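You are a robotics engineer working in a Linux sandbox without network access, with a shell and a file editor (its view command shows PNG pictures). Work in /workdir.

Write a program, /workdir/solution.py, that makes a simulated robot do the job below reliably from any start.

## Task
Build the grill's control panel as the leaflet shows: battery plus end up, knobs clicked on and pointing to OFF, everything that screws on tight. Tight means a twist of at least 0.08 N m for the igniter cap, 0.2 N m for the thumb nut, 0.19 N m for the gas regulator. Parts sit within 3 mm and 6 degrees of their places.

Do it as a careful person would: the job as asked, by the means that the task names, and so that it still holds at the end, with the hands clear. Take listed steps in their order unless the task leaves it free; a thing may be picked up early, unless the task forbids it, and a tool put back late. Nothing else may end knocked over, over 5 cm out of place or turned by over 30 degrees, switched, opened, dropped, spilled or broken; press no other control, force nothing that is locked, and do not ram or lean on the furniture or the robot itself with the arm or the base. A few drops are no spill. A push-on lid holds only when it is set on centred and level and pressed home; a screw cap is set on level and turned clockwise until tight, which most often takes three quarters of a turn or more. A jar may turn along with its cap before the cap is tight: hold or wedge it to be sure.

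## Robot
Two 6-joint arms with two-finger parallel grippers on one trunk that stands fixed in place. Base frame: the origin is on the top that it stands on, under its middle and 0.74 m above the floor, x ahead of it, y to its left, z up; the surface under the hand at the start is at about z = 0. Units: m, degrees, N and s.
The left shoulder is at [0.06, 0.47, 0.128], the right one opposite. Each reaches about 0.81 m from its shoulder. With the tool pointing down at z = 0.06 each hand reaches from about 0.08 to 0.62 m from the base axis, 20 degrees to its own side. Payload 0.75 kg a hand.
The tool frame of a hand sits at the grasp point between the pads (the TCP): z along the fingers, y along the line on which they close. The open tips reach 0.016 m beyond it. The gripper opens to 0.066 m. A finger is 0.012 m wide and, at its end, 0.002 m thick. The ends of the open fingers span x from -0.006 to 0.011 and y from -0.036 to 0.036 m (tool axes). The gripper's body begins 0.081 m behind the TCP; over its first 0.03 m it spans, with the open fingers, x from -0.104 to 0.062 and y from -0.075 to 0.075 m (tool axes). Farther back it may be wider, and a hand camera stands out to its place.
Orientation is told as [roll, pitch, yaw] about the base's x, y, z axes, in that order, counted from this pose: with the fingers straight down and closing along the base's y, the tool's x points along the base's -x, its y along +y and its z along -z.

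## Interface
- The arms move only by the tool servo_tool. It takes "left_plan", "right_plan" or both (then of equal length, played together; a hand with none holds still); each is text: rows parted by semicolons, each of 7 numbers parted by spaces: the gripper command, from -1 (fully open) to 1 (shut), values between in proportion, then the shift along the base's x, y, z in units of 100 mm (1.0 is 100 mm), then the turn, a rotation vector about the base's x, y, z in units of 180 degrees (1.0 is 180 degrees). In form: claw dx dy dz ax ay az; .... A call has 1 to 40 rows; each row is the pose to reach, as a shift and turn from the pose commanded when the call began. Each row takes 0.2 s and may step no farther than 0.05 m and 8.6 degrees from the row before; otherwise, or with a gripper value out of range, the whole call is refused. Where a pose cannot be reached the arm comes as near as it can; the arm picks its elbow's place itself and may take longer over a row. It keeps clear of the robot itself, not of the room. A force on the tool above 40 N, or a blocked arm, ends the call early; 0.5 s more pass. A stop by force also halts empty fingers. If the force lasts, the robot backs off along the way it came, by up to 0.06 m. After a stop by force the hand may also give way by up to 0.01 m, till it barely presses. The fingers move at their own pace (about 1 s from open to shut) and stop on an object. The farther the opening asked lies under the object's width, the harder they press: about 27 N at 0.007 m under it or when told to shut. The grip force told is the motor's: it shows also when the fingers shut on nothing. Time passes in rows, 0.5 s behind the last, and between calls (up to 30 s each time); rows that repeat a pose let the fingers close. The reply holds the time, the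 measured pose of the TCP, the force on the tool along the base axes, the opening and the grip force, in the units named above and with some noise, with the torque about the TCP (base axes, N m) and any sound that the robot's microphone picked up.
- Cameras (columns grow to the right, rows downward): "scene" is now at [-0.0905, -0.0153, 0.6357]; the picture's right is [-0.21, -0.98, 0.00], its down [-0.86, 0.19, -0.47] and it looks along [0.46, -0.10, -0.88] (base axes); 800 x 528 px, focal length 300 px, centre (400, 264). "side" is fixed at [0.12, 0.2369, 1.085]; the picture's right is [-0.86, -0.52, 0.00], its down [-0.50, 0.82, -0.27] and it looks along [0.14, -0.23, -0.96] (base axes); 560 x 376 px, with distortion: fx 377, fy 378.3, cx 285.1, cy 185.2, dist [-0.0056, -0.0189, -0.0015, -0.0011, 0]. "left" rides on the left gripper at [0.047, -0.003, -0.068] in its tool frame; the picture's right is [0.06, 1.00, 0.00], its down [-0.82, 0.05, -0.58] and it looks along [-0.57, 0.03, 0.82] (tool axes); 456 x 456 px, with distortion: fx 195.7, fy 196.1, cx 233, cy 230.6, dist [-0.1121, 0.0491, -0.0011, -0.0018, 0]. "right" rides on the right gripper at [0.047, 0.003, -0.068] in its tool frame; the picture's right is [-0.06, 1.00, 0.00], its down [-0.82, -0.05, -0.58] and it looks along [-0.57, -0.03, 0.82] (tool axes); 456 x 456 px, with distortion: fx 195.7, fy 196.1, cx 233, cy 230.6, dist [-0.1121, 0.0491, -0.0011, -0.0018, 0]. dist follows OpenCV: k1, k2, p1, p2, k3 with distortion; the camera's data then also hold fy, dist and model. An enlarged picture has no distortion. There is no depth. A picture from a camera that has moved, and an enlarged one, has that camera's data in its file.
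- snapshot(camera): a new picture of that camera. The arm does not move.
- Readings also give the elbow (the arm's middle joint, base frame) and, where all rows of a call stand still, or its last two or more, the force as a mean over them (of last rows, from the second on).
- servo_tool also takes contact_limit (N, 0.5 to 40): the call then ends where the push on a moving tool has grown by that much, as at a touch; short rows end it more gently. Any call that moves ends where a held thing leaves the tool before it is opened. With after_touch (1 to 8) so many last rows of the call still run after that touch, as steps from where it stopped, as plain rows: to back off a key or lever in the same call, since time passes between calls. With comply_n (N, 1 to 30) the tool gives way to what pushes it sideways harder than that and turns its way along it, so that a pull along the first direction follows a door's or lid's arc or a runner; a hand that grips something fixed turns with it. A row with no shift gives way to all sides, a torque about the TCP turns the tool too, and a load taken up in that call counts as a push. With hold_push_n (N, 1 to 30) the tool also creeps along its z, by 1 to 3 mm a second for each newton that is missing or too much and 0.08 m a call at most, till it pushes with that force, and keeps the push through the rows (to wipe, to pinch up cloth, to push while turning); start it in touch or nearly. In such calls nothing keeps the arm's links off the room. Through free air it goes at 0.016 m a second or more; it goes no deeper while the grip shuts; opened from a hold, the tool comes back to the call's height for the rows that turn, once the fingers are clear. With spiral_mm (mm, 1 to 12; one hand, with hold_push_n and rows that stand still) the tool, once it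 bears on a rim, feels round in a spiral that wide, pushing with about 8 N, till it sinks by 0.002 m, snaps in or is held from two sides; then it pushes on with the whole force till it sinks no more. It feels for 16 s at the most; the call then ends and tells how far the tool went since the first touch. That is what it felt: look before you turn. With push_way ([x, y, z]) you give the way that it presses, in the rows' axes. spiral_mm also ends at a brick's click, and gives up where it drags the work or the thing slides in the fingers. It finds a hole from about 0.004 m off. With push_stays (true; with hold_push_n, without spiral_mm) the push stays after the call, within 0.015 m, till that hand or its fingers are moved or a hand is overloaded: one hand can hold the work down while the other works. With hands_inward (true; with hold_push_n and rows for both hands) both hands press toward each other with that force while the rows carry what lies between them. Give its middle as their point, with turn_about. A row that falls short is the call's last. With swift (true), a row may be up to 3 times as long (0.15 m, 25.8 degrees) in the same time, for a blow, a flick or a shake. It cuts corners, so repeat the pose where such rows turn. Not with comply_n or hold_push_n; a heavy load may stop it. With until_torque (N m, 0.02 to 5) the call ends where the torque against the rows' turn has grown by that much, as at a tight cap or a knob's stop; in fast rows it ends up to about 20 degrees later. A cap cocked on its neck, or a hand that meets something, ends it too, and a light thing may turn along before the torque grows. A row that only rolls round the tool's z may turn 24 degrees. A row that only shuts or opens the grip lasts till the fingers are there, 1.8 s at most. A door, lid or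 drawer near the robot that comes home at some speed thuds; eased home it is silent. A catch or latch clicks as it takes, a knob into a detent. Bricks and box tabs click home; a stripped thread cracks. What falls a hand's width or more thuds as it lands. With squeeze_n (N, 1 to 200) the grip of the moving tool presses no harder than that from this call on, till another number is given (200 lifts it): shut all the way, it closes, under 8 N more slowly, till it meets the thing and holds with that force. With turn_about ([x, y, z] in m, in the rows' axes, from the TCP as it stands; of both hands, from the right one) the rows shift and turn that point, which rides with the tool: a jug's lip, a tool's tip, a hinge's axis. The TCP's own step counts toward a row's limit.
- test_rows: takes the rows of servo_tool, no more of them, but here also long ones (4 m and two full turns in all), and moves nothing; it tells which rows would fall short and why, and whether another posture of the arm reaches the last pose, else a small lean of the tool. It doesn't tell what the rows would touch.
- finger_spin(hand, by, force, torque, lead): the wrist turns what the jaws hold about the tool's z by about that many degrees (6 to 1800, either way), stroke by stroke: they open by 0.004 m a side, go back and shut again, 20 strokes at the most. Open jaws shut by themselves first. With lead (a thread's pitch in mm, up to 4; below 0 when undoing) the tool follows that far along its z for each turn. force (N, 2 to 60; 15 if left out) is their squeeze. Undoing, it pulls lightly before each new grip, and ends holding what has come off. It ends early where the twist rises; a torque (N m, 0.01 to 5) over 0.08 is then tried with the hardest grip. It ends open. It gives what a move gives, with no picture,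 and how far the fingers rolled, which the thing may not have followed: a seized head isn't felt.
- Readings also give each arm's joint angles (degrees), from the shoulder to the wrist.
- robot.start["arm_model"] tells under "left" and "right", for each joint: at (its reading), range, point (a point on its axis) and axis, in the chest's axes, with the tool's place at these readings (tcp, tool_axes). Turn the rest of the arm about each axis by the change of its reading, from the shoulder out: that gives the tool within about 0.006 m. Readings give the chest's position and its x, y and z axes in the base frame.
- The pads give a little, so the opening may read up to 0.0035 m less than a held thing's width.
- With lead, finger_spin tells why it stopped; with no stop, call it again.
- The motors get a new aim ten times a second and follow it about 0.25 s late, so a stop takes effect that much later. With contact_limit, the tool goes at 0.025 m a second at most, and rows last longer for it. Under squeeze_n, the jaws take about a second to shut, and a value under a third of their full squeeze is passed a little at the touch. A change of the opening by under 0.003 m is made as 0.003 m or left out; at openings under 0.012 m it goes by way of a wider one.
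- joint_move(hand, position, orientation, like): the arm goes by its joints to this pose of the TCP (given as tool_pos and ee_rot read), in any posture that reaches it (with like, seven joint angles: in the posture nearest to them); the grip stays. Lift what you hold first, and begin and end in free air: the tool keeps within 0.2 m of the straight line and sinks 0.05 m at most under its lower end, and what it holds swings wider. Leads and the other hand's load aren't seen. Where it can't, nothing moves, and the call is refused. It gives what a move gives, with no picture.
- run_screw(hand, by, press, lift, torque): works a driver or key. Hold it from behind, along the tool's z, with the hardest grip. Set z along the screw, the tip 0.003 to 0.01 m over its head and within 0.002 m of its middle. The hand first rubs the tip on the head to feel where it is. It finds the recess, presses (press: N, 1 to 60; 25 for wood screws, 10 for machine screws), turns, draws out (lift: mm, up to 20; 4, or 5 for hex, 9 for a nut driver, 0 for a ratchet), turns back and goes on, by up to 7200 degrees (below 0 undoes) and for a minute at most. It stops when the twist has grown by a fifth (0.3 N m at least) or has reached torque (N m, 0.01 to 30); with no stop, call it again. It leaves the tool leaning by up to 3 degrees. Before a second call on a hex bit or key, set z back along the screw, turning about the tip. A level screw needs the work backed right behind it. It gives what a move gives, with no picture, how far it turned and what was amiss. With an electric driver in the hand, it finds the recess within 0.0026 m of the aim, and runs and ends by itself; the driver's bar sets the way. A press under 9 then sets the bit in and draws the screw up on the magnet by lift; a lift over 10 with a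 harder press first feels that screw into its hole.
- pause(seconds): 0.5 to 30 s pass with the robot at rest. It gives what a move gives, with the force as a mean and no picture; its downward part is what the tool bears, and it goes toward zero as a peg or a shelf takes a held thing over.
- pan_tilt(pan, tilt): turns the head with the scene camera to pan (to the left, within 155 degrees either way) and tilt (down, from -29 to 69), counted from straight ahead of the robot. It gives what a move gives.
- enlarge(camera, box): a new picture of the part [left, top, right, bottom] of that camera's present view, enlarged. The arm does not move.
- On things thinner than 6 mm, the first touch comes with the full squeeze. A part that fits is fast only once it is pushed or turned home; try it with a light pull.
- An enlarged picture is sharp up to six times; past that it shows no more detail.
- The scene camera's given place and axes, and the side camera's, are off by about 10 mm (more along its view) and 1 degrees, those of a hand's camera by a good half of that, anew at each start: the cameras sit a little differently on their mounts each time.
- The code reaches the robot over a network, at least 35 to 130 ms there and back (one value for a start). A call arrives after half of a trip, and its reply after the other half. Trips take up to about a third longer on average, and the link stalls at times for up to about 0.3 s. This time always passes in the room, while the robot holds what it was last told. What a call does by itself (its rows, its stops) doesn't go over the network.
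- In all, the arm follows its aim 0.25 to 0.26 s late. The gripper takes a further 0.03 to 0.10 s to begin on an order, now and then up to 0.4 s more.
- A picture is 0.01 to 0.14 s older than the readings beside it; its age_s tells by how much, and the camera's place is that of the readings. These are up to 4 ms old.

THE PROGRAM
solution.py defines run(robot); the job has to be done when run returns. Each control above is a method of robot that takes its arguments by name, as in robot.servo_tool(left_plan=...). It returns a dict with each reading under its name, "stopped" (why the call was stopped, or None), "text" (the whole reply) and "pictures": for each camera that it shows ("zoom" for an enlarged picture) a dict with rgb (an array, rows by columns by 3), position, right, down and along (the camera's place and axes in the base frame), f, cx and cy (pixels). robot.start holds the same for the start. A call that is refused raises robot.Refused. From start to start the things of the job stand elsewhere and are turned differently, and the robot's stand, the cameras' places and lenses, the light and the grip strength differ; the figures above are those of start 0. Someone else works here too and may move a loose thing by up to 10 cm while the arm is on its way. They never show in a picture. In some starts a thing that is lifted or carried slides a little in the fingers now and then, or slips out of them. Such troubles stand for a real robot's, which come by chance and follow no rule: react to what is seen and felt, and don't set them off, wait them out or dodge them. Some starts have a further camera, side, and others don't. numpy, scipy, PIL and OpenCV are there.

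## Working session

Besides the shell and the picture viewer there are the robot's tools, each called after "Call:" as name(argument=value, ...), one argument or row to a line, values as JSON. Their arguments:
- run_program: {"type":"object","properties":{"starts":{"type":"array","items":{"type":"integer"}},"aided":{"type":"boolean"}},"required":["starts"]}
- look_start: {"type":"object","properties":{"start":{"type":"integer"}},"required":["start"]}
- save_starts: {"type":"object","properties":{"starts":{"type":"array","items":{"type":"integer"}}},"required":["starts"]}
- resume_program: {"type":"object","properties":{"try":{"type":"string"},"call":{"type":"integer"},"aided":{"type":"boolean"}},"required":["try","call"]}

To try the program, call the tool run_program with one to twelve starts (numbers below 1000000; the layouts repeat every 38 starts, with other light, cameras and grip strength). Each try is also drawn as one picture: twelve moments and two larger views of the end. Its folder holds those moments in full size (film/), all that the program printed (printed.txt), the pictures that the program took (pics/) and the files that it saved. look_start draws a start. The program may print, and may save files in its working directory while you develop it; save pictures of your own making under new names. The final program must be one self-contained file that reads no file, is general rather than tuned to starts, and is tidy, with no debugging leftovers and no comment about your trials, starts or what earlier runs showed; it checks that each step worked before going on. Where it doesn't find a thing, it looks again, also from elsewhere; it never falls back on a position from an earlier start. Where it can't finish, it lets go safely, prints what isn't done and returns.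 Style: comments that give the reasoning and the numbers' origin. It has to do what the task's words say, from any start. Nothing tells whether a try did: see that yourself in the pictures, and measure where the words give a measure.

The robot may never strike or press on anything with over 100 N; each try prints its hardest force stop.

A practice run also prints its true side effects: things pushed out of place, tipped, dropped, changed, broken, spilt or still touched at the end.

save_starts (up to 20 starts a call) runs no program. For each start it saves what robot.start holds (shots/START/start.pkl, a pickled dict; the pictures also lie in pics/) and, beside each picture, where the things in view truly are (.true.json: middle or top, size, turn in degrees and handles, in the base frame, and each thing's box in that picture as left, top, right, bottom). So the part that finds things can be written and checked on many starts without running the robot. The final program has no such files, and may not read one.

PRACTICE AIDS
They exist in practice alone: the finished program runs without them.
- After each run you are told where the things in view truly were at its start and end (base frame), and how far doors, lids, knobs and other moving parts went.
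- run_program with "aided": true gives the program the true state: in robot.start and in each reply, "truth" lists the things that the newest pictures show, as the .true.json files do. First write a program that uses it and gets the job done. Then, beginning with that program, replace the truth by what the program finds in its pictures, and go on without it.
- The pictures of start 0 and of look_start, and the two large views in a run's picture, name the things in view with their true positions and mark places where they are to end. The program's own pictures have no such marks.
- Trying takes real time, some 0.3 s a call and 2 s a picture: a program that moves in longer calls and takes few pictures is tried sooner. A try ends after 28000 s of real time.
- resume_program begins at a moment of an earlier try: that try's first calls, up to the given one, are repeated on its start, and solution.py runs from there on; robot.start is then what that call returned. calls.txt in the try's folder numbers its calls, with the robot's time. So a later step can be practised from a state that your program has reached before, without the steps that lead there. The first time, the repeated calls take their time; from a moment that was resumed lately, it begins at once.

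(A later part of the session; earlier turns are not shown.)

```bash
cd /workdir; mkdir -p dev; cat > dev/lay.py <<'EOF'
import pickle, json, numpy as np, cv2, glob
ims=[]
for s in range(20):
    d=pickle.load(open(f'shots/{s}/start.pkl','rb'))
    th={}
    for f in glob.glob(f'shots/{s}/pics/*.true.json'):
        for t in json.load(open(f))['things']:
            th[(t['name'],tuple(t['centre']))]=t
    print(s, list(d['pictures']), d['head pan, tilt'], d['pictures']['scene']['position'], d['pictures']['scene']['f'], d['arm_model']['left']['point'][1], d['arm_model']['right']['point'][1], d['chest position'])
    print('    ', '; '.join(f"{t['name'].split()[-1]} {t['centre'][0]:.2f},{t['centre'][1]:.2f},{t['yaw']:.0f}" + (f" T{t['tilt']}" if t['tilt'] else '') for k,t in sorted(th.items())))
    if s<20:
        print('    ', sorted(set((t['name'],tuple(t['size'])) for t in th.values()))) if s<3 else None
    ims.append(d['pictures']['scene']['rgb'])
for k in range(0,20,4):
    m=np.vstack([np.hstack(ims[k:k+2]),np.hstack(ims[k+2:k+4])])
    cv2.imwrite(f'dev/m{k}.png',m[...,::-1])
EOF
python3 dev/lay.py
```

```text
0 ['scene', 'right', 'left', 'side'] [-12.4, 62.1] [-0.0905 -0.0153  0.6357] 300.0 [0.06, 0.47, 0.0] [0.06, -0.47, 0.0] [0.0, 0.0, 0.1281]
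     knob 0.31,-0.39,17; knob 0.45,-0.20,-26; knob 0.47,-0.38,-172; panel 0.52,0.11,82; manifold 0.33,-0.02,-88; valve 0.11,0.17,-41; valve 0.22,0.01,135; valve 0.30,0.29,-85; battery 0.24,-0.06,58; cap 0.11,0.01,-161; bezel 0.06,0.32,-112; bezel 0.13,-0.36,174; bezel 0.26,-0.27,110; igniter 0.38,0.23,108; nut 0.38,-0.53,136; nut 0.39,-0.27,143
     [('burner knob', (0.034, 0.034, 0.026)), ('front panel', (0.324, 0.058, 0.014)), ('gas manifold', (0.4, 0.11, 0.071)), ('gas valve', (0.024, 0.036, 0.062)), ('igniter battery', (0.014, 0.014, 0.05)), ('igniter cap', (0.029, 0.029, 0.029)), ('knob bezel', (0.043, 0.043, 0.014)), ('spark igniter', (0.032, 0.026, 0.052)), ('thumb nut', (0.025, 0.025, 0.015))]
1 ['scene', 'right', 'left', 'side'] [4.0, 67.1] [-0.0962  0.0044  0.6299] 309.4 [0.06, 0.47, 0.0] [0.06, -0.47, 0.0] [0.0001, 0.0001, 0.1278]
     knob 0.26,-0.46,-9; knob 0.31,-0.40,44; knob 0.47,-0.43,-109; panel 0.46,-0.03,-89; manifold 0.33,-0.08,-92; valve 0.22,0.13,-148; valve 0.25,0.22,-92; valve 0.49,0.20,-30; battery 0.18,-0.09,-98; cap 0.17,-0.34,-43; bezel 0.08,-0.06,-33; bezel 0.27,0.38,21; bezel 0.38,0.17,20; igniter 0.11,0.19,-73; nut 0.16,0.01,-49; nut 0.54,-0.08,-33
     [('burner knob', (0.034, 0.034, 0.026)), ('front panel', (0.324, 0.058, 0.014)), ('gas manifold', (0.4, 0.11, 0.071)), ('gas valve', (0.024, 0.036, 0.062)), ('igniter battery', (0.014, 0.014, 0.05)), ('igniter cap', (0.029, 0.029, 0.029)), ('knob bezel', (0.043, 0.043, 0.014)), ('spark igniter', (0.032, 0.026, 0.052)), ('thumb nut', (0.025, 0.025, 0.015))]
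2 ['scene', 'right', 'left', 'side'] [-0.2, 63.9] [-9.140e-02 -1.000e-04  6.336e-01] 406.3 [0.06, 0.47, 0.0] [0.06, -0.47, 0.0] [0.0001, 0.0001, 0.1279]
     knob 0.15,-0.20,-117; knob 0.21,-0.12,35; knob 0.28,-0.45,72; panel 0.47,-0.08,-90; manifold 0.33,-0.09,-91; valve 0.08,0.34,116; valve 0.16,0.15,119; valve 0.52,0.28,3; battery 0.22,-0.35,-132; cap 0.46,-0.41,-48; bezel 0.10,-0.02,15; bezel 0.23,0.20,-96; bezel 0.45,0.17,143; igniter 0.30,0.41,-59; nut 0.09,-0.25,114; nut 0.20,0.01,78
     [('burner knob', (0.034, 0.034, 0.026)), ('front panel', (0.324, 0.058, 0.014)), ('gas manifold', (0.4, 0.11, 0.071)), ('gas valve', (0.024, 0.036, 0.062)), ('igniter battery', (0.014, 0.014, 0.05)), ('igniter cap', (0.029, 0.029, 0.029)), ('knob bezel', (0.043, 0.043, 0.014)), ('spark igniter', (0.032, 0.026, 0.052)), ('thumb nut', (0.025, 0.025, 0.015))]
3 ['scene', 'right', 'left', 'side'] [7.7, 52.6] [-0.0771  0.0113  0.6487] 338.5 [0.06, 0.47, 0.0] [0.06, -0.47, 0.0] [-0.0, 0.0002, 0.1279]
     knob 0.10,-0.24,3; knob 0.22,-0.20,52; knob 0.33,-0.31,-169; panel 0.52,-0.16,-87; manifold 0.36,0.02,-92; valve 0.20,0.53,-8; valve 0.25,0.41,177; valve 0.46,0.36,-64; battery 0.29,-0.25,104; cap 0.23,-0.27,134; bezel 0.18,0.04,-104; bezel 0.19,-0.05,-28; bezel 0.20,0.36,-90; igniter 0.37,0.27,153; nut 0.29,-0.43,138; nut 0.45,-0.12,-169
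4 ['scene', 'right', 'left', 'side'] [16.2, 61.1] [-0.0902  0.0203  0.637 ] 372.8 [0.06, 0.47, 0.0] [0.06, -0.47, 0.0] [-0.0001, 0.0, 0.1281]
     knob 0.11,0.02,152; knob 0.14,-0.19,-4; knob 0.39,-0.20,-119; panel 0.45,0.19,-85; manifold 0.29,0.14,-90; valve 0.28,0.50,-80; valve 0.43,0.57,7; valve 0.49,0.39,4; battery 0.17,-0.01,-39; cap 0.17,-0.06,-10; bezel 0.02,0.16,92; bezel 0.16,0.14,154; bezel 0.18,0.24,101; igniter 0.24,0.41,-46; nut 0.07,-0.22,-159; nut 0.16,0.29,-73
5 ['scene', 'right', 'left', 'side'] [0.9, 63.6] [-0.0908  0.0012  0.6339] 309.4 [0.06, 0.47, 0.0] [0.06, -0.47, 0.0] [0.0, -0.0001, 0.128]
     knob 0.20,-0.39,10; knob 0.33,-0.36,169; knob 0.53,-0.41,115; panel 0.49,0.13,87; manifold 0.35,0.08,-92; valve 0.18,0.22,-115; valve 0.20,0.05,165; valve 0.39,0.32,-65; battery 0.28,-0.18,-113; cap 0.46,-0.17,149; bezel 0.12,0.07,122; bezel 0.17,0.15,-61; bezel 0.22,-0.11,99; igniter 0.13,0.32,162; nut 0.19,-0.23,-157; nut 0.46,-0.37,-167
6 ['scene', 'right', 'left', 'side'] [14.0, 59.8] [-0.0878  0.0181  0.6387] 321.5 [0.06, 0.47, 0.0] [0.06, -0.47, 0.0] [-0.0, 0.0, 0.1282]
     knob 0.04,-0.22,-51; knob 0.21,-0.26,-74; knob 0.33,-0.39,15; panel 0.44,-0.00,107; manifold 0.29,-0.01,-90; valve 0.21,0.43,-73; valve 0.33,0.25,-71; valve 0.50,0.22,128; battery 0.09,0.02,95; cap 0.15,-0.25,17; bezel 0.17,-0.07,175; bezel 0.19,0.06,165; bezel 0.30,0.38,20; igniter 0.09,0.17,-75; nut 0.04,0.10,145; nut 0.42,-0.34,44
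7 ['scene', 'right', 'left', 'side'] [-0.8, 59.2] [-0.0847 -0.001   0.6396] 405.5 [0.06, 0.47, 0.0] [0.06, -0.47, 0.0] [0.0, 0.0002, 0.128]
     knob 0.17,-0.15,-123; knob 0.25,-0.26,153; knob 0.41,-0.23,-76; panel 0.51,0.15,-95; manifold 0.34,0.04,-90; valve 0.09,0.30,127; valve 0.24,0.34,112; valve 0.25,0.02,105; battery 0.42,-0.18,167; cap 0.36,-0.36,132; bezel 0.10,-0.01,92; bezel 0.19,0.11,-48; bezel 0.22,-0.05,163; igniter 0.31,0.30,174; nut 0.16,0.00,107; nut 0.24,0.17,-92
8 ['scene', 'right', 'left', 'side'] [-11.4, 61.9] [-0.0899 -0.014   0.636 ] 314.8 [0.06, 0.47, 0.0] [0.06, -0.47, 0.0] [-0.0, -0.0, 0.1281]
     knob 0.24,-0.26,-64; knob 0.26,-0.37,108; knob 0.34,-0.39,-1; panel 0.46,-0.09,-89; manifold 0.35,-0.07,-92; valve 0.18,0.14,-45; valve 0.34,0.45,-75; valve 0.37,0.20,138; battery 0.22,-0.17,-73; cap 0.53,-0.34,-104; bezel 0.14,-0.02,65; bezel 0.21,0.37,147; bezel 0.34,0.34,-70; igniter 0.10,0.27,139; nut 0.26,-0.57,81; nut 0.53,-0.18,-171
9 ['scene', 'right', 'left', 'side'] [5.2, 58.7] [-0.0844  0.007   0.6402] 352.9 [0.06, 0.47, 0.0] [0.06, -0.47, 0.0] [-0.0, -0.0002, 0.128]
     knob 0.13,-0.30,13; knob 0.22,-0.05,-95; knob 0.33,-0.32,6; panel 0.48,0.03,-90; manifold 0.35,0.07,-89; valve 0.24,0.30,82; valve 0.30,0.49,34; valve 0.44,0.40,-3; battery 0.53,0.01,-179; cap 0.33,-0.17,67; bezel 0.18,0.36,-65; bezel 0.20,-0.12,-173; bezel 0.22,0.15,-122; igniter 0.40,0.31,116; nut 0.24,-0.20,35; nut 0.39,-0.47,-166
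10 ['scene', 'right', 'left', 'side'] [26.8, 55.9] [-0.0889  0.0359  0.644 ] 361.6 [0.06, 0.47, 0.0] [0.06, -0.47, 0.0] [0.0001, -0.0, 0.1281]
     knob 0.17,-0.09,100; knob 0.18,0.06,-123; knob 0.35,-0.22,-16; panel 0.48,0.16,-92; manifold 0.35,0.13,-90; valve 0.07,0.15,175; valve 0.16,0.58,168; valve 0.25,0.12,-152; battery 0.47,-0.11,94; cap 0.27,-0.18,149; bezel 0.17,0.15,18; bezel 0.24,-0.04,-44; bezel 0.48,0.41,158; igniter 0.25,0.33,160; nut 0.19,0.23,-88; nut 0.41,-0.23,-125
11 ['scene', 'right', 'left', 'side'] [15.8, 52.3] [-0.0791  0.0229  0.6492] 363.1 [0.06, 0.47, 0.0] [0.06, -0.47, 0.0] [0.0001, -0.0001, 0.1279]
     knob 0.25,-0.20,-56; knob 0.43,-0.12,-104; knob 0.49,-0.09,-69; panel 0.46,0.15,-92; manifold 0.33,0.12,-90; valve 0.20,0.41,-35; valve 0.20,0.34,-159; valve 0.41,0.53,88; battery 0.22,0.06,2; cap 0.45,-0.31,-143; bezel 0.13,0.20,156; bezel 0.21,-0.10,149; bezel 0.22,0.22,164; igniter 0.25,0.54,174; nut 0.15,-0.06,94; nut 0.36,-0.23,-44
12 ['scene', 'right', 'left', 'side'] [6.9, 60.6] [-0.0872  0.0088  0.6377] 326.4 [0.06, 0.47, 0.0] [0.06, -0.47, 0.0] [-0.0, -0.0, 0.1279]
     knob 0.13,0.05,-159; knob 0.20,-0.29,130; knob 0.46,-0.24,113; panel 0.46,0.01,-92; manifold 0.33,0.03,-84; valve 0.04,0.15,-57; valve 0.14,0.32,-53; valve 0.32,0.44,-2; battery 0.35,-0.38,-40; cap 0.21,-0.21,-169; bezel 0.21,-0.12,-12; bezel 0.24,0.49,-30; bezel 0.27,0.28,-61; igniter 0.53,0.09,-156; nut 0.15,-0.32,2; nut 0.28,-0.39,38
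13 ['scene', 'right', 'left', 'side'] [-13.4, 58.3] [-0.0856 -0.0177  0.6407] 339.5 [0.06, 0.47, 0.0] [0.06, -0.47, 0.0] [0.0001, 0.0001, 0.1278]
     knob 0.27,-0.31,-162; knob 0.45,-0.43,-132; knob 0.50,-0.35,-180; panel 0.50,-0.07,-87; manifold 0.32,-0.02,-88; valve 0.20,0.32,-84; valve 0.21,-0.04,52; valve 0.37,0.36,-55; battery 0.33,-0.42,47; cap 0.26,-0.54,-47; bezel 0.09,-0.02,-11; bezel 0.19,-0.11,-85; bezel 0.33,0.24,-62; igniter 0.44,0.20,115; nut 0.02,-0.19,53; nut 0.37,-0.26,80
14 ['scene', 'right', 'left', 'side'] [-1.2, 66.1] [-0.0946 -0.0014  0.6311] 400.0 [0.06, 0.47, 0.0] [0.06, -0.47, 0.0] [-0.0, 0.0002, 0.128]
     knob 0.36,-0.37,-55; knob 0.46,-0.32,125; knob 0.51,-0.24,37; panel 0.48,0.02,-97; manifold 0.34,0.04,-90; valve 0.24,0.32,178; valve 0.24,0.38,52; valve 0.53,0.29,-85; battery 0.36,-0.29,97; cap 0.43,-0.18,86; bezel 0.15,-0.27,-32; bezel 0.23,0.11,-36; bezel 0.23,0.25,115; igniter 0.47,0.24,14; nut 0.04,-0.09,-171; nut 0.27,-0.19,-35
15 ['scene', 'right', 'left', 'side'] [14.0, 52.8] [-0.079   0.0202  0.6484] 328.5 [0.06, 0.47, 0.0] [0.06, -0.47, 0.0] [-0.0, 0.0002, 0.128]
     knob 0.12,-0.30,25; knob 0.31,-0.22,35; knob 0.41,-0.27,-32; panel 0.45,0.12,-89; manifold 0.33,0.14,-92; valve 0.10,0.34,32; valve 0.36,0.61,-126; valve 0.51,0.37,-33; battery 0.13,0.10,-163; cap 0.20,0.13,-84; bezel 0.23,-0.14,116; bezel 0.41,0.42,84; bezel 0.47,-0.11,66; igniter 0.07,0.24,-49; nut 0.40,-0.13,167; nut 0.43,-0.18,-21
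16 ['scene', 'right', 'left', 'side'] [6.9, 66.4] [-0.0955  0.0079  0.6307] 318.6 [0.06, 0.47, 0.0] [0.06, -0.47, 0.0] [0.0001, -0.0002, 0.1281]
     knob 0.03,-0.30,-69; knob 0.34,-0.30,71; knob 0.42,-0.23,-11; panel 0.46,0.10,-86; manifold 0.30,0.09,-88; valve 0.10,0.15,-104; valve 0.33,0.39,-85; valve 0.40,0.32,-92; battery 0.18,0.01,-41; cap 0.08,-0.18,-117; bezel 0.04,0.26,-16; bezel 0.14,-0.04,0; bezel 0.41,0.48,-167; igniter 0.20,0.42,171; nut 0.43,-0.09,19; nut 0.48,-0.15,-69
17 ['scene', 'right', 'left', 'side'] [3.8, 61.7] [-0.0883  0.0049  0.6363] 362.4 [0.06, 0.47, 0.0] [0.06, -0.47, 0.0] [0.0001, 0.0001, 0.1278]
     knob 0.18,-0.16,-100; knob 0.22,-0.08,133; knob 0.24,-0.40,-26; panel 0.48,0.07,-95; manifold 0.33,0.03,-91; valve 0.17,-0.02,81; valve 0.35,0.29,76; valve 0.52,0.28,-105; battery 0.46,-0.30,-62; cap 0.04,-0.12,-144; bezel 0.19,0.28,100; bezel 0.29,0.44,-26; bezel 0.46,-0.17,-44; igniter 0.25,0.34,160; nut 0.22,0.17,-172; nut 0.29,-0.25,-135
18 ['scene', 'right', 'left', 'side'] [19.6, 60.4] [-0.0907  0.0248  0.6379] 413.8 [0.06, 0.47, 0.0] [0.06, -0.47, 0.0] [-0.0, -0.0002, 0.128]
     knob 0.10,-0.16,8; knob 0.41,-0.30,-61; knob 0.44,-0.08,-142; panel 0.46,0.17,-85; manifold 0.33,0.17,-86; valve 0.22,0.39,-46; valve 0.31,0.42,-28; valve 0.38,0.43,110; battery 0.46,-0.18,86; cap 0.54,-0.01,-179; bezel 0.17,-0.03,170; bezel 0.17,0.24,-115; bezel 0.24,-0.18,-99; igniter 0.47,0.55,2; nut 0.19,-0.09,-121; nut 0.27,-0.09,-84
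19 ['scene', 'right', 'left', 'side'] [-7.0, 64.1] [-0.0921 -0.0083  0.6334] 352.3 [0.06, 0.47, 0.0] [0.06, -0.47, 0.0] [0.0001, 0.0, 0.128]
     knob 0.14,-0.31,47; knob 0.42,-0.30,108; knob 0.49,-0.30,-126; panel 0.49,-0.08,-93; manifold 0.31,-0.02,-85; valve 0.18,0.09,-10; valve 0.31,0.41,40; valve 0.43,0.17,-87; battery 0.37,-0.28,46; cap 0.26,-0.51,-47; bezel 0.09,0.30,35; bezel 0.18,-0.18,58; bezel 0.56,0.15,68; igniter 0.41,0.28,159; nut 0.25,-0.40,147; nut 0.37,-0.52,-59
```

View /workdir/dev/m0.png

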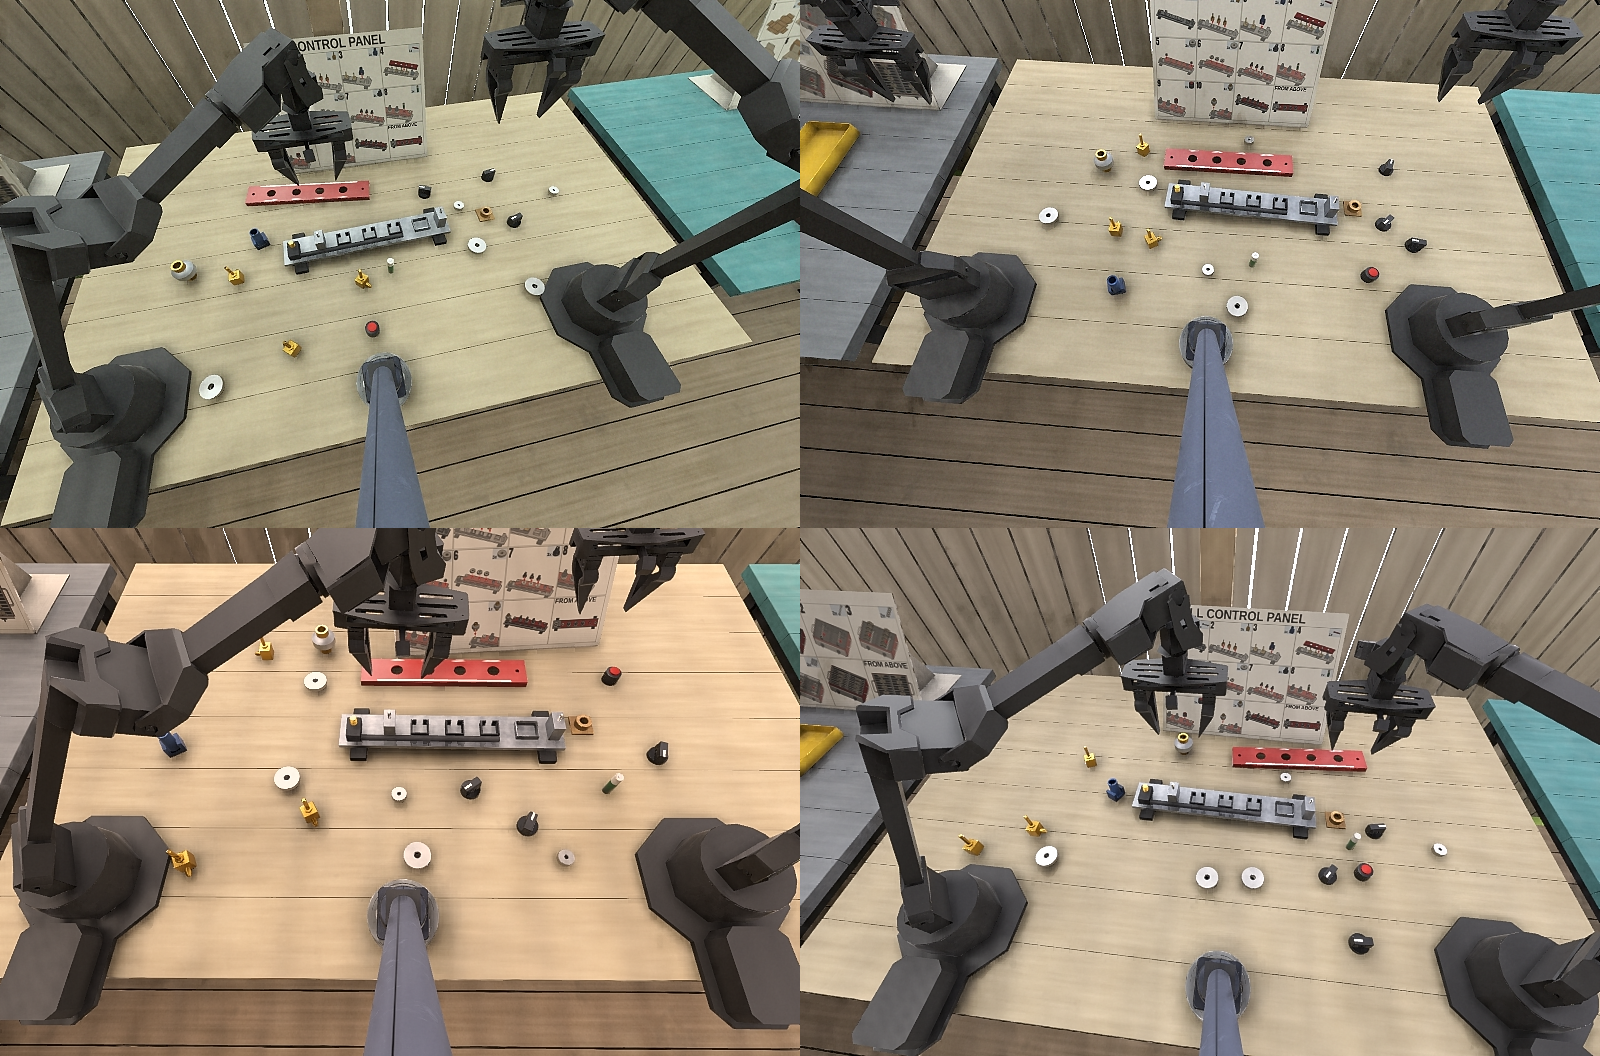

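View /workdir/dev/m4.png

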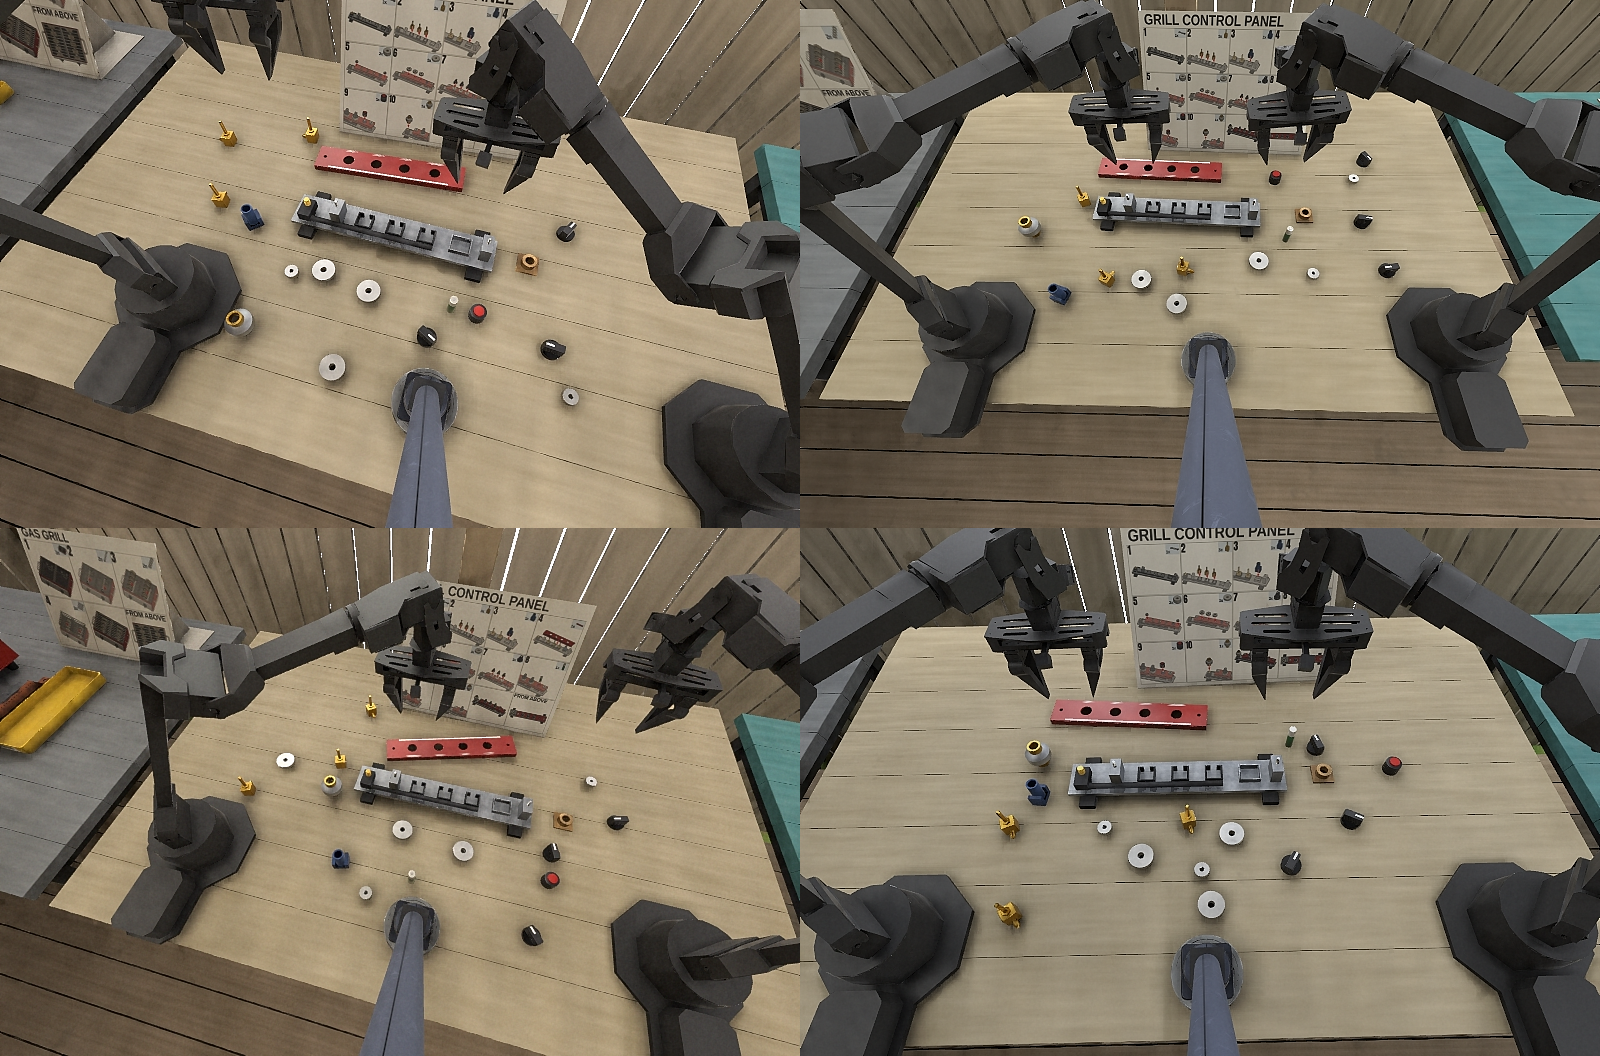

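View /workdir/dev/m8.png

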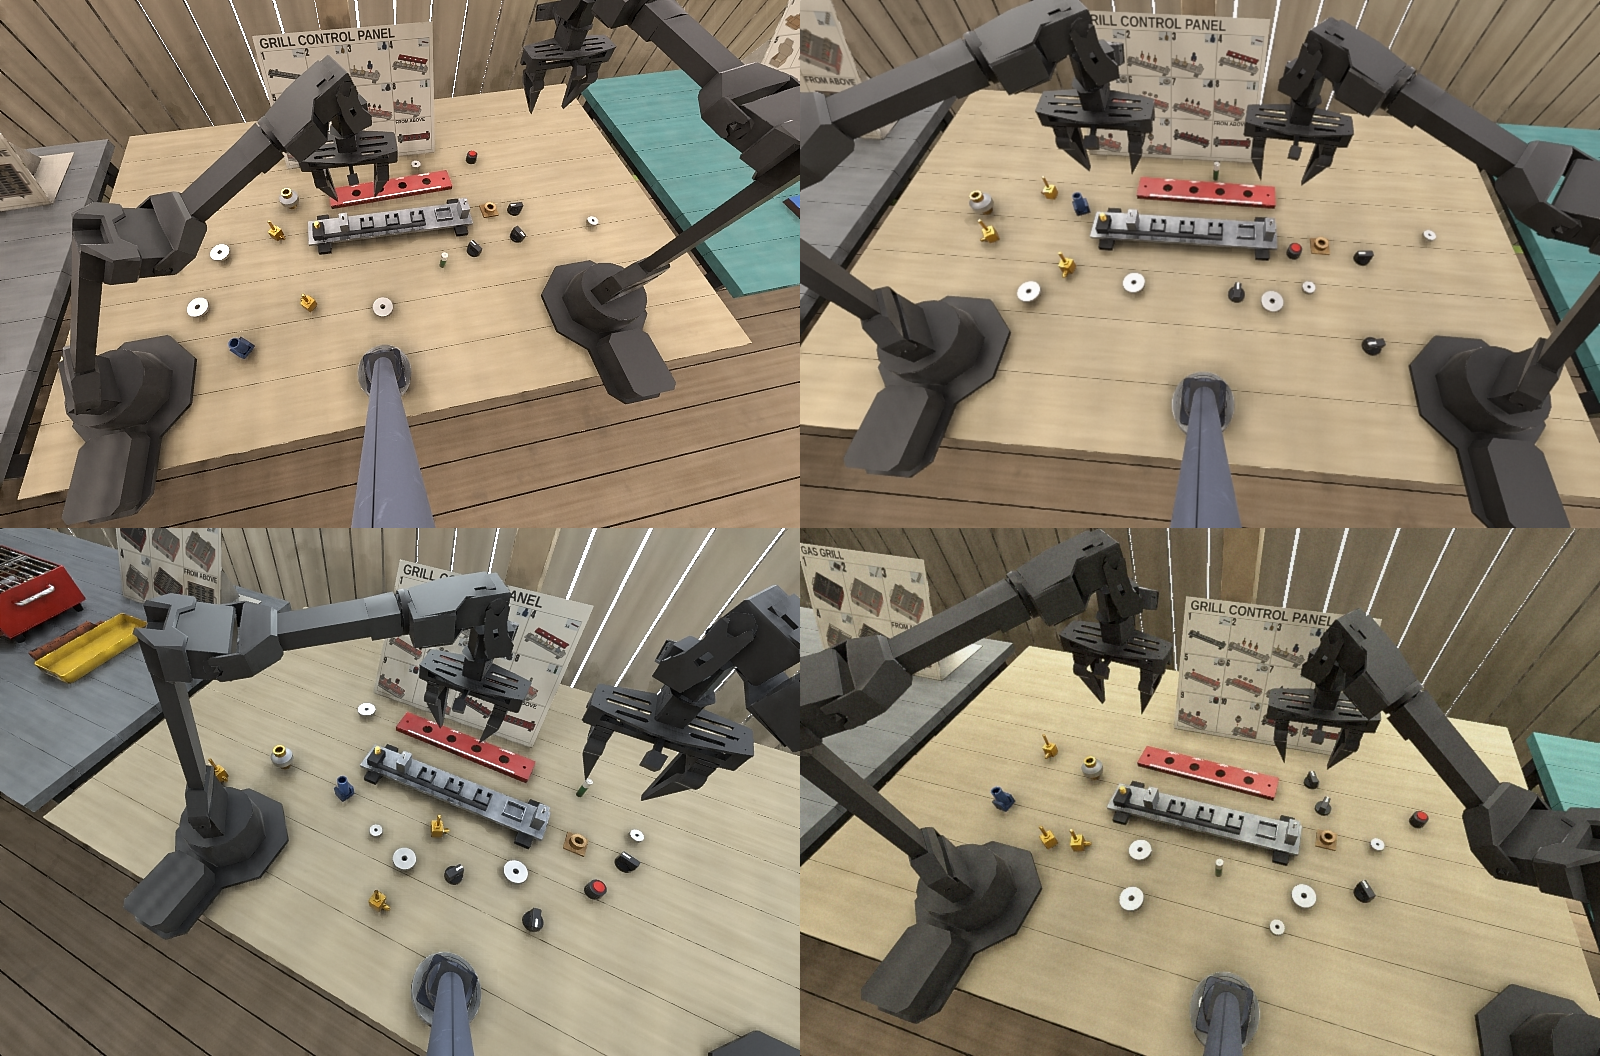

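```bash
cd /workdir; cat > solution.py <<'EOF'
import numpy as np, pickle, time, os, sys
from scipy.spatial.transform import Rotation as Ro
R0=np.diag([-1.,1,-1])
def pose(r,h): return np.array(r[h+'_tool_pos']), Ro.from_euler('xyz',r[h+'_ee_rot'],degrees=True).as_matrix()@R0
def run(robot):
    print(os.getcwd(), os.cpu_count(), os.path.exists('/workdir/dev/lay.py'))
    st={'r':robot.start}
    log=[]
    def rel(h,d,rv=(0,0,0),g=-1,hold=0,n=None,**k):
        d=np.array(d,float); rv=np.array(rv,float)
        n=n or max(1,int(np.ceil(max(np.linalg.norm(d)/0.04,np.linalg.norm(rv)/8))))
        rows=[f"{g} "+" ".join(f"{v:.5f}" for v in [*(d*10*i/n),*(rv/180*i/n)]) for i in list(range(1,n+1))+[n]*hold]
        t=time.time()
        r=robot.servo_tool(**{h+'_plan':";".join(rows)},**k); st['r']=r
        log.append((h,d,rv,{k:v for k,v in r.items() if k not in('truth','pictures')}))
        print(h,np.round(d*1000,1),rv,'->',r['time_s'],r[h+'_tool_pos'],r[h+'_ee_rot'],r[h+'_ft_force'],r[h+'_torque'],r[h+'_joint angles'],r['stopped'],round(time.time()-t,2))
    def goto(h,p,rpy=(0,0,0),**k):
        p0,Rm=pose(st['r'],h)
        Rt=Ro.from_euler('xyz',rpy,degrees=True).as_matrix()@R0
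        rel(h,np.array(p)-p0,Ro.from_matrix(Rt@Rm.T).as_rotvec(degrees=True),**k)
    h='left'
    goto(h,[0.33,0.05,0.13])
    for ax in range(3):
        for sg,n in ((1,6),(-1,12),(1,8)):
            for i in range(n):
                d=np.zeros(3); d[ax]=sg*0.002
                rel(h,d)
    r=robot.pause(seconds=3); print(r['text'])
    t=time.time()
    r=robot.snapshot(camera='left'); print(time.time()-t, {k:v for k,v in r['pictures']['left'].items() if k!='rgb'})
    for box in ([0,0,456,456],[100,100,356,356],[0,120,456,330],[150,150,300,300]):
        t=time.time()
        r=robot.enlarge(camera='left',box=box); z=r['pictures']['zoom']; print(time.time()-t,box,z['rgb'].shape, {k:v for k,v in z.items() if k!='rgb'}, r['text'], list(r))
    pickle.dump(log,open('log.pkl','wb'))
EOF
```

```text
(no output)
```

Call:
run_program(
  starts=[0],
)

```text
start 0: the program ran to its end; ended at 69 s after 85 calls; force stops 0; side effects: none; picture: runs/004_start0/film.png
truly, at the start (base frame, m): gas manifold middle [0.334, -0.022, 0.036], turned -88.0 degrees; gas valve middle [0.107, 0.174, 0.031], turned -41.0 degrees; knob bezel middle [0.062, 0.322, 0.007], turned -112.0 degrees; gas valve middle [0.218, 0.005, 0.031], turned 135.0 degrees; knob bezel middle [0.258, -0.274, 0.007], turned 110.0 degrees; gas valve middle [0.296, 0.287, 0.031], turned -85.0 degrees; knob bezel middle [0.128, -0.364, 0.007], turned 174.0 degrees; spark igniter middle [0.379, 0.234, 0.026], turned 108.0 degrees; igniter battery middle [0.239, -0.059, 0.025], turned 58.0 degrees; front panel middle [0.515, 0.11, 0.007], turned 82.0 degrees; burner knob middle [0.451, -0.195, 0.013], turned -26.0 degrees; burner knob middle [0.473, -0.383, 0.013], turned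 -172.0 degrees; burner knob middle [0.311, -0.393, 0.013], turned 17.0 degrees; thumb nut middle [0.385, -0.269, 0.008], turned 143.0 degrees; thumb nut middle [0.381, -0.533, 0.008], turned 136.0 degrees; igniter cap middle [0.108, 0.005, 0.015], turned -161.0 degrees
truly, at the end (base frame, m): gas manifold middle [0.334, -0.022, 0.036], turned -88.0 degrees; gas valve middle [0.107, 0.174, 0.031], turned -41.0 degrees; knob bezel middle [0.062, 0.322, 0.007], turned -112.0 degrees; gas valve middle [0.218, 0.005, 0.031], turned 135.0 degrees; knob bezel middle [0.258, -0.274, 0.007], turned 110.0 degrees; gas valve middle [0.296, 0.287, 0.031], turned -85.0 degrees; knob bezel middle [0.128, -0.364, 0.007], turned 174.0 degrees; spark igniter middle [0.379, 0.234, 0.026], turned 108.0 degrees; igniter battery middle [0.239, -0.059, 0.025], turned 58.0 degrees; front panel middle [0.515, 0.11, 0.007], turned 82.0 degrees; burner knob middle [0.451, -0.195, 0.013], turned -26.0 degrees; burner knob middle [0.473, -0.383, 0.013], turned -172.0 degrees; burner knob middle [0.311, -0.393, 0.013], turned 17.0 degrees; thumb nut middle [0.385, -0.269, 0.008], turned 143.0 degrees; thumb nut middle [0.381, -0.533, 0.008], turned 136.0 degrees; igniter cap middle [0.108, 0.005, 0.015], turned -161.0 degrees
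, 66.7, 0.1, 84.6, 56.9]
left_elbow: [0.1699, 0.3029, 0.3601]
right_tool_pos: [0.3061, -0.2844, 0.3284]
right_ee_rot: [-0.7, 0.7, 0.2]
right_ft_force: [0.0, -0.5, 0.0]
right_mean force: [0.07, 0.11, 0.09]
right_torque: [-0.02, 0.02, -0.01]
right_width: 0.066
right_finger_force: 0.0
right_joint angles: [37.1, -6.1, 0.0, 77.5, -0.1, 109.5, 36.8]
right_elbow: [0.0821, -0.454, 0.433]
chest position: [0.0, 0.0, 0.1281]
chest axes: [[1.0, 0.0, 0.0], [0.0, 1.0, 0.0], [0.0, 0.0, 1.0]]
head pan, tilt: [-12.4, 62.1]
0.49919986724853516 {'position': array([0.2851, 0.0524, 0.1971]), 'right': array([-0.0643,  0.9979,  0.0118]), 'down': array([0.8211, 0.0462, 0.569 ]), 'along': array([ 0.5672,  0.0463, -0.8223]), 'f': 195.7, 'cx': 233.0, 'cy': 230.6, 'fy': 196.1, 'dist': array([-0.1121,  0.0491, -0.0011, -0.0018,  0.    ]), 'model': 'radial', 'age_s': 0.038}
0.3181638717651367 [0, 0, 456, 456] (456, 456, 3) {'position': array([0.2851, 0.0524, 0.1972]), 'right': array([-0.0644,  0.9979,  0.0117]), 'down': array([0.8211, 0.0463, 0.569 ]), 'along': array([ 0.5672,  0.0463, -0.8223]), 'f': 184.6, 'cx': 231.0, 'cy': 229.3, 'age_s': 0.049} 0.94 times; it has an f, cx and cy of its own ['stopped', 'text', '0.94 times; it has an f, cx and cy of its own', 'pictures']
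0.3145294189453125 [100, 100, 356, 356] (456, 456, 3) {'position': array([0.2851, 0.0524, 0.1972]), 'right': array([-0.0644,  0.9979,  0.0117]), 'down': array([0.8211, 0.0463, 0.569 ]), 'along': array([ 0.5673,  0.0462, -0.8223]), 'f': 326.5, 'cx': 235.7, 'cy': 231.8, 'age_s': 0.026} 1.67 times; it has an f, cx and cy of its own ['stopped', 'text', '1.67 times; it has an f, cx and cy of its own', 'pictures']
0.2955358028411865 [0, 120, 456, 330] (456, 456, 3) {'position': array([0.2851, 0.0524, 0.1972]), 'right': array([-0.0644,  0.9979,  0.0116]), 'down': array([0.821 , 0.0463, 0.5691]), 'along': array([ 0.5673,  0.0462, -0.8222]), 'f': 184.7, 'cx': 231.0, 'cy': 232.8, 'age_s': 0.026} 0.94 times; it has an f, cx and cy of its own ['stopped', 'text', '0.94 times; it has an f, cx and cy of its own', 'pictures']
0.30486011505126953 [150, 150, 300, 300] (456, 456, 3) {'position': array([0.2851, 0.0524, 0.1973]), 'right': array([-0.0644,  0.9979,  0.0115]), 'down': array([0.821 , 0.0464, 0.5691]), 'along': array([ 0.5673,  0.0461, -0.8222]), 'f': 576.3, 'cx': 252.2, 'cy': 244.9, 'age_s': 0.024} 2.94 times; it has an f, cx and cy of its own ['stopped', 'text', '2.94 times; it has an f, cx and cy of its own', 'pictures']
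```

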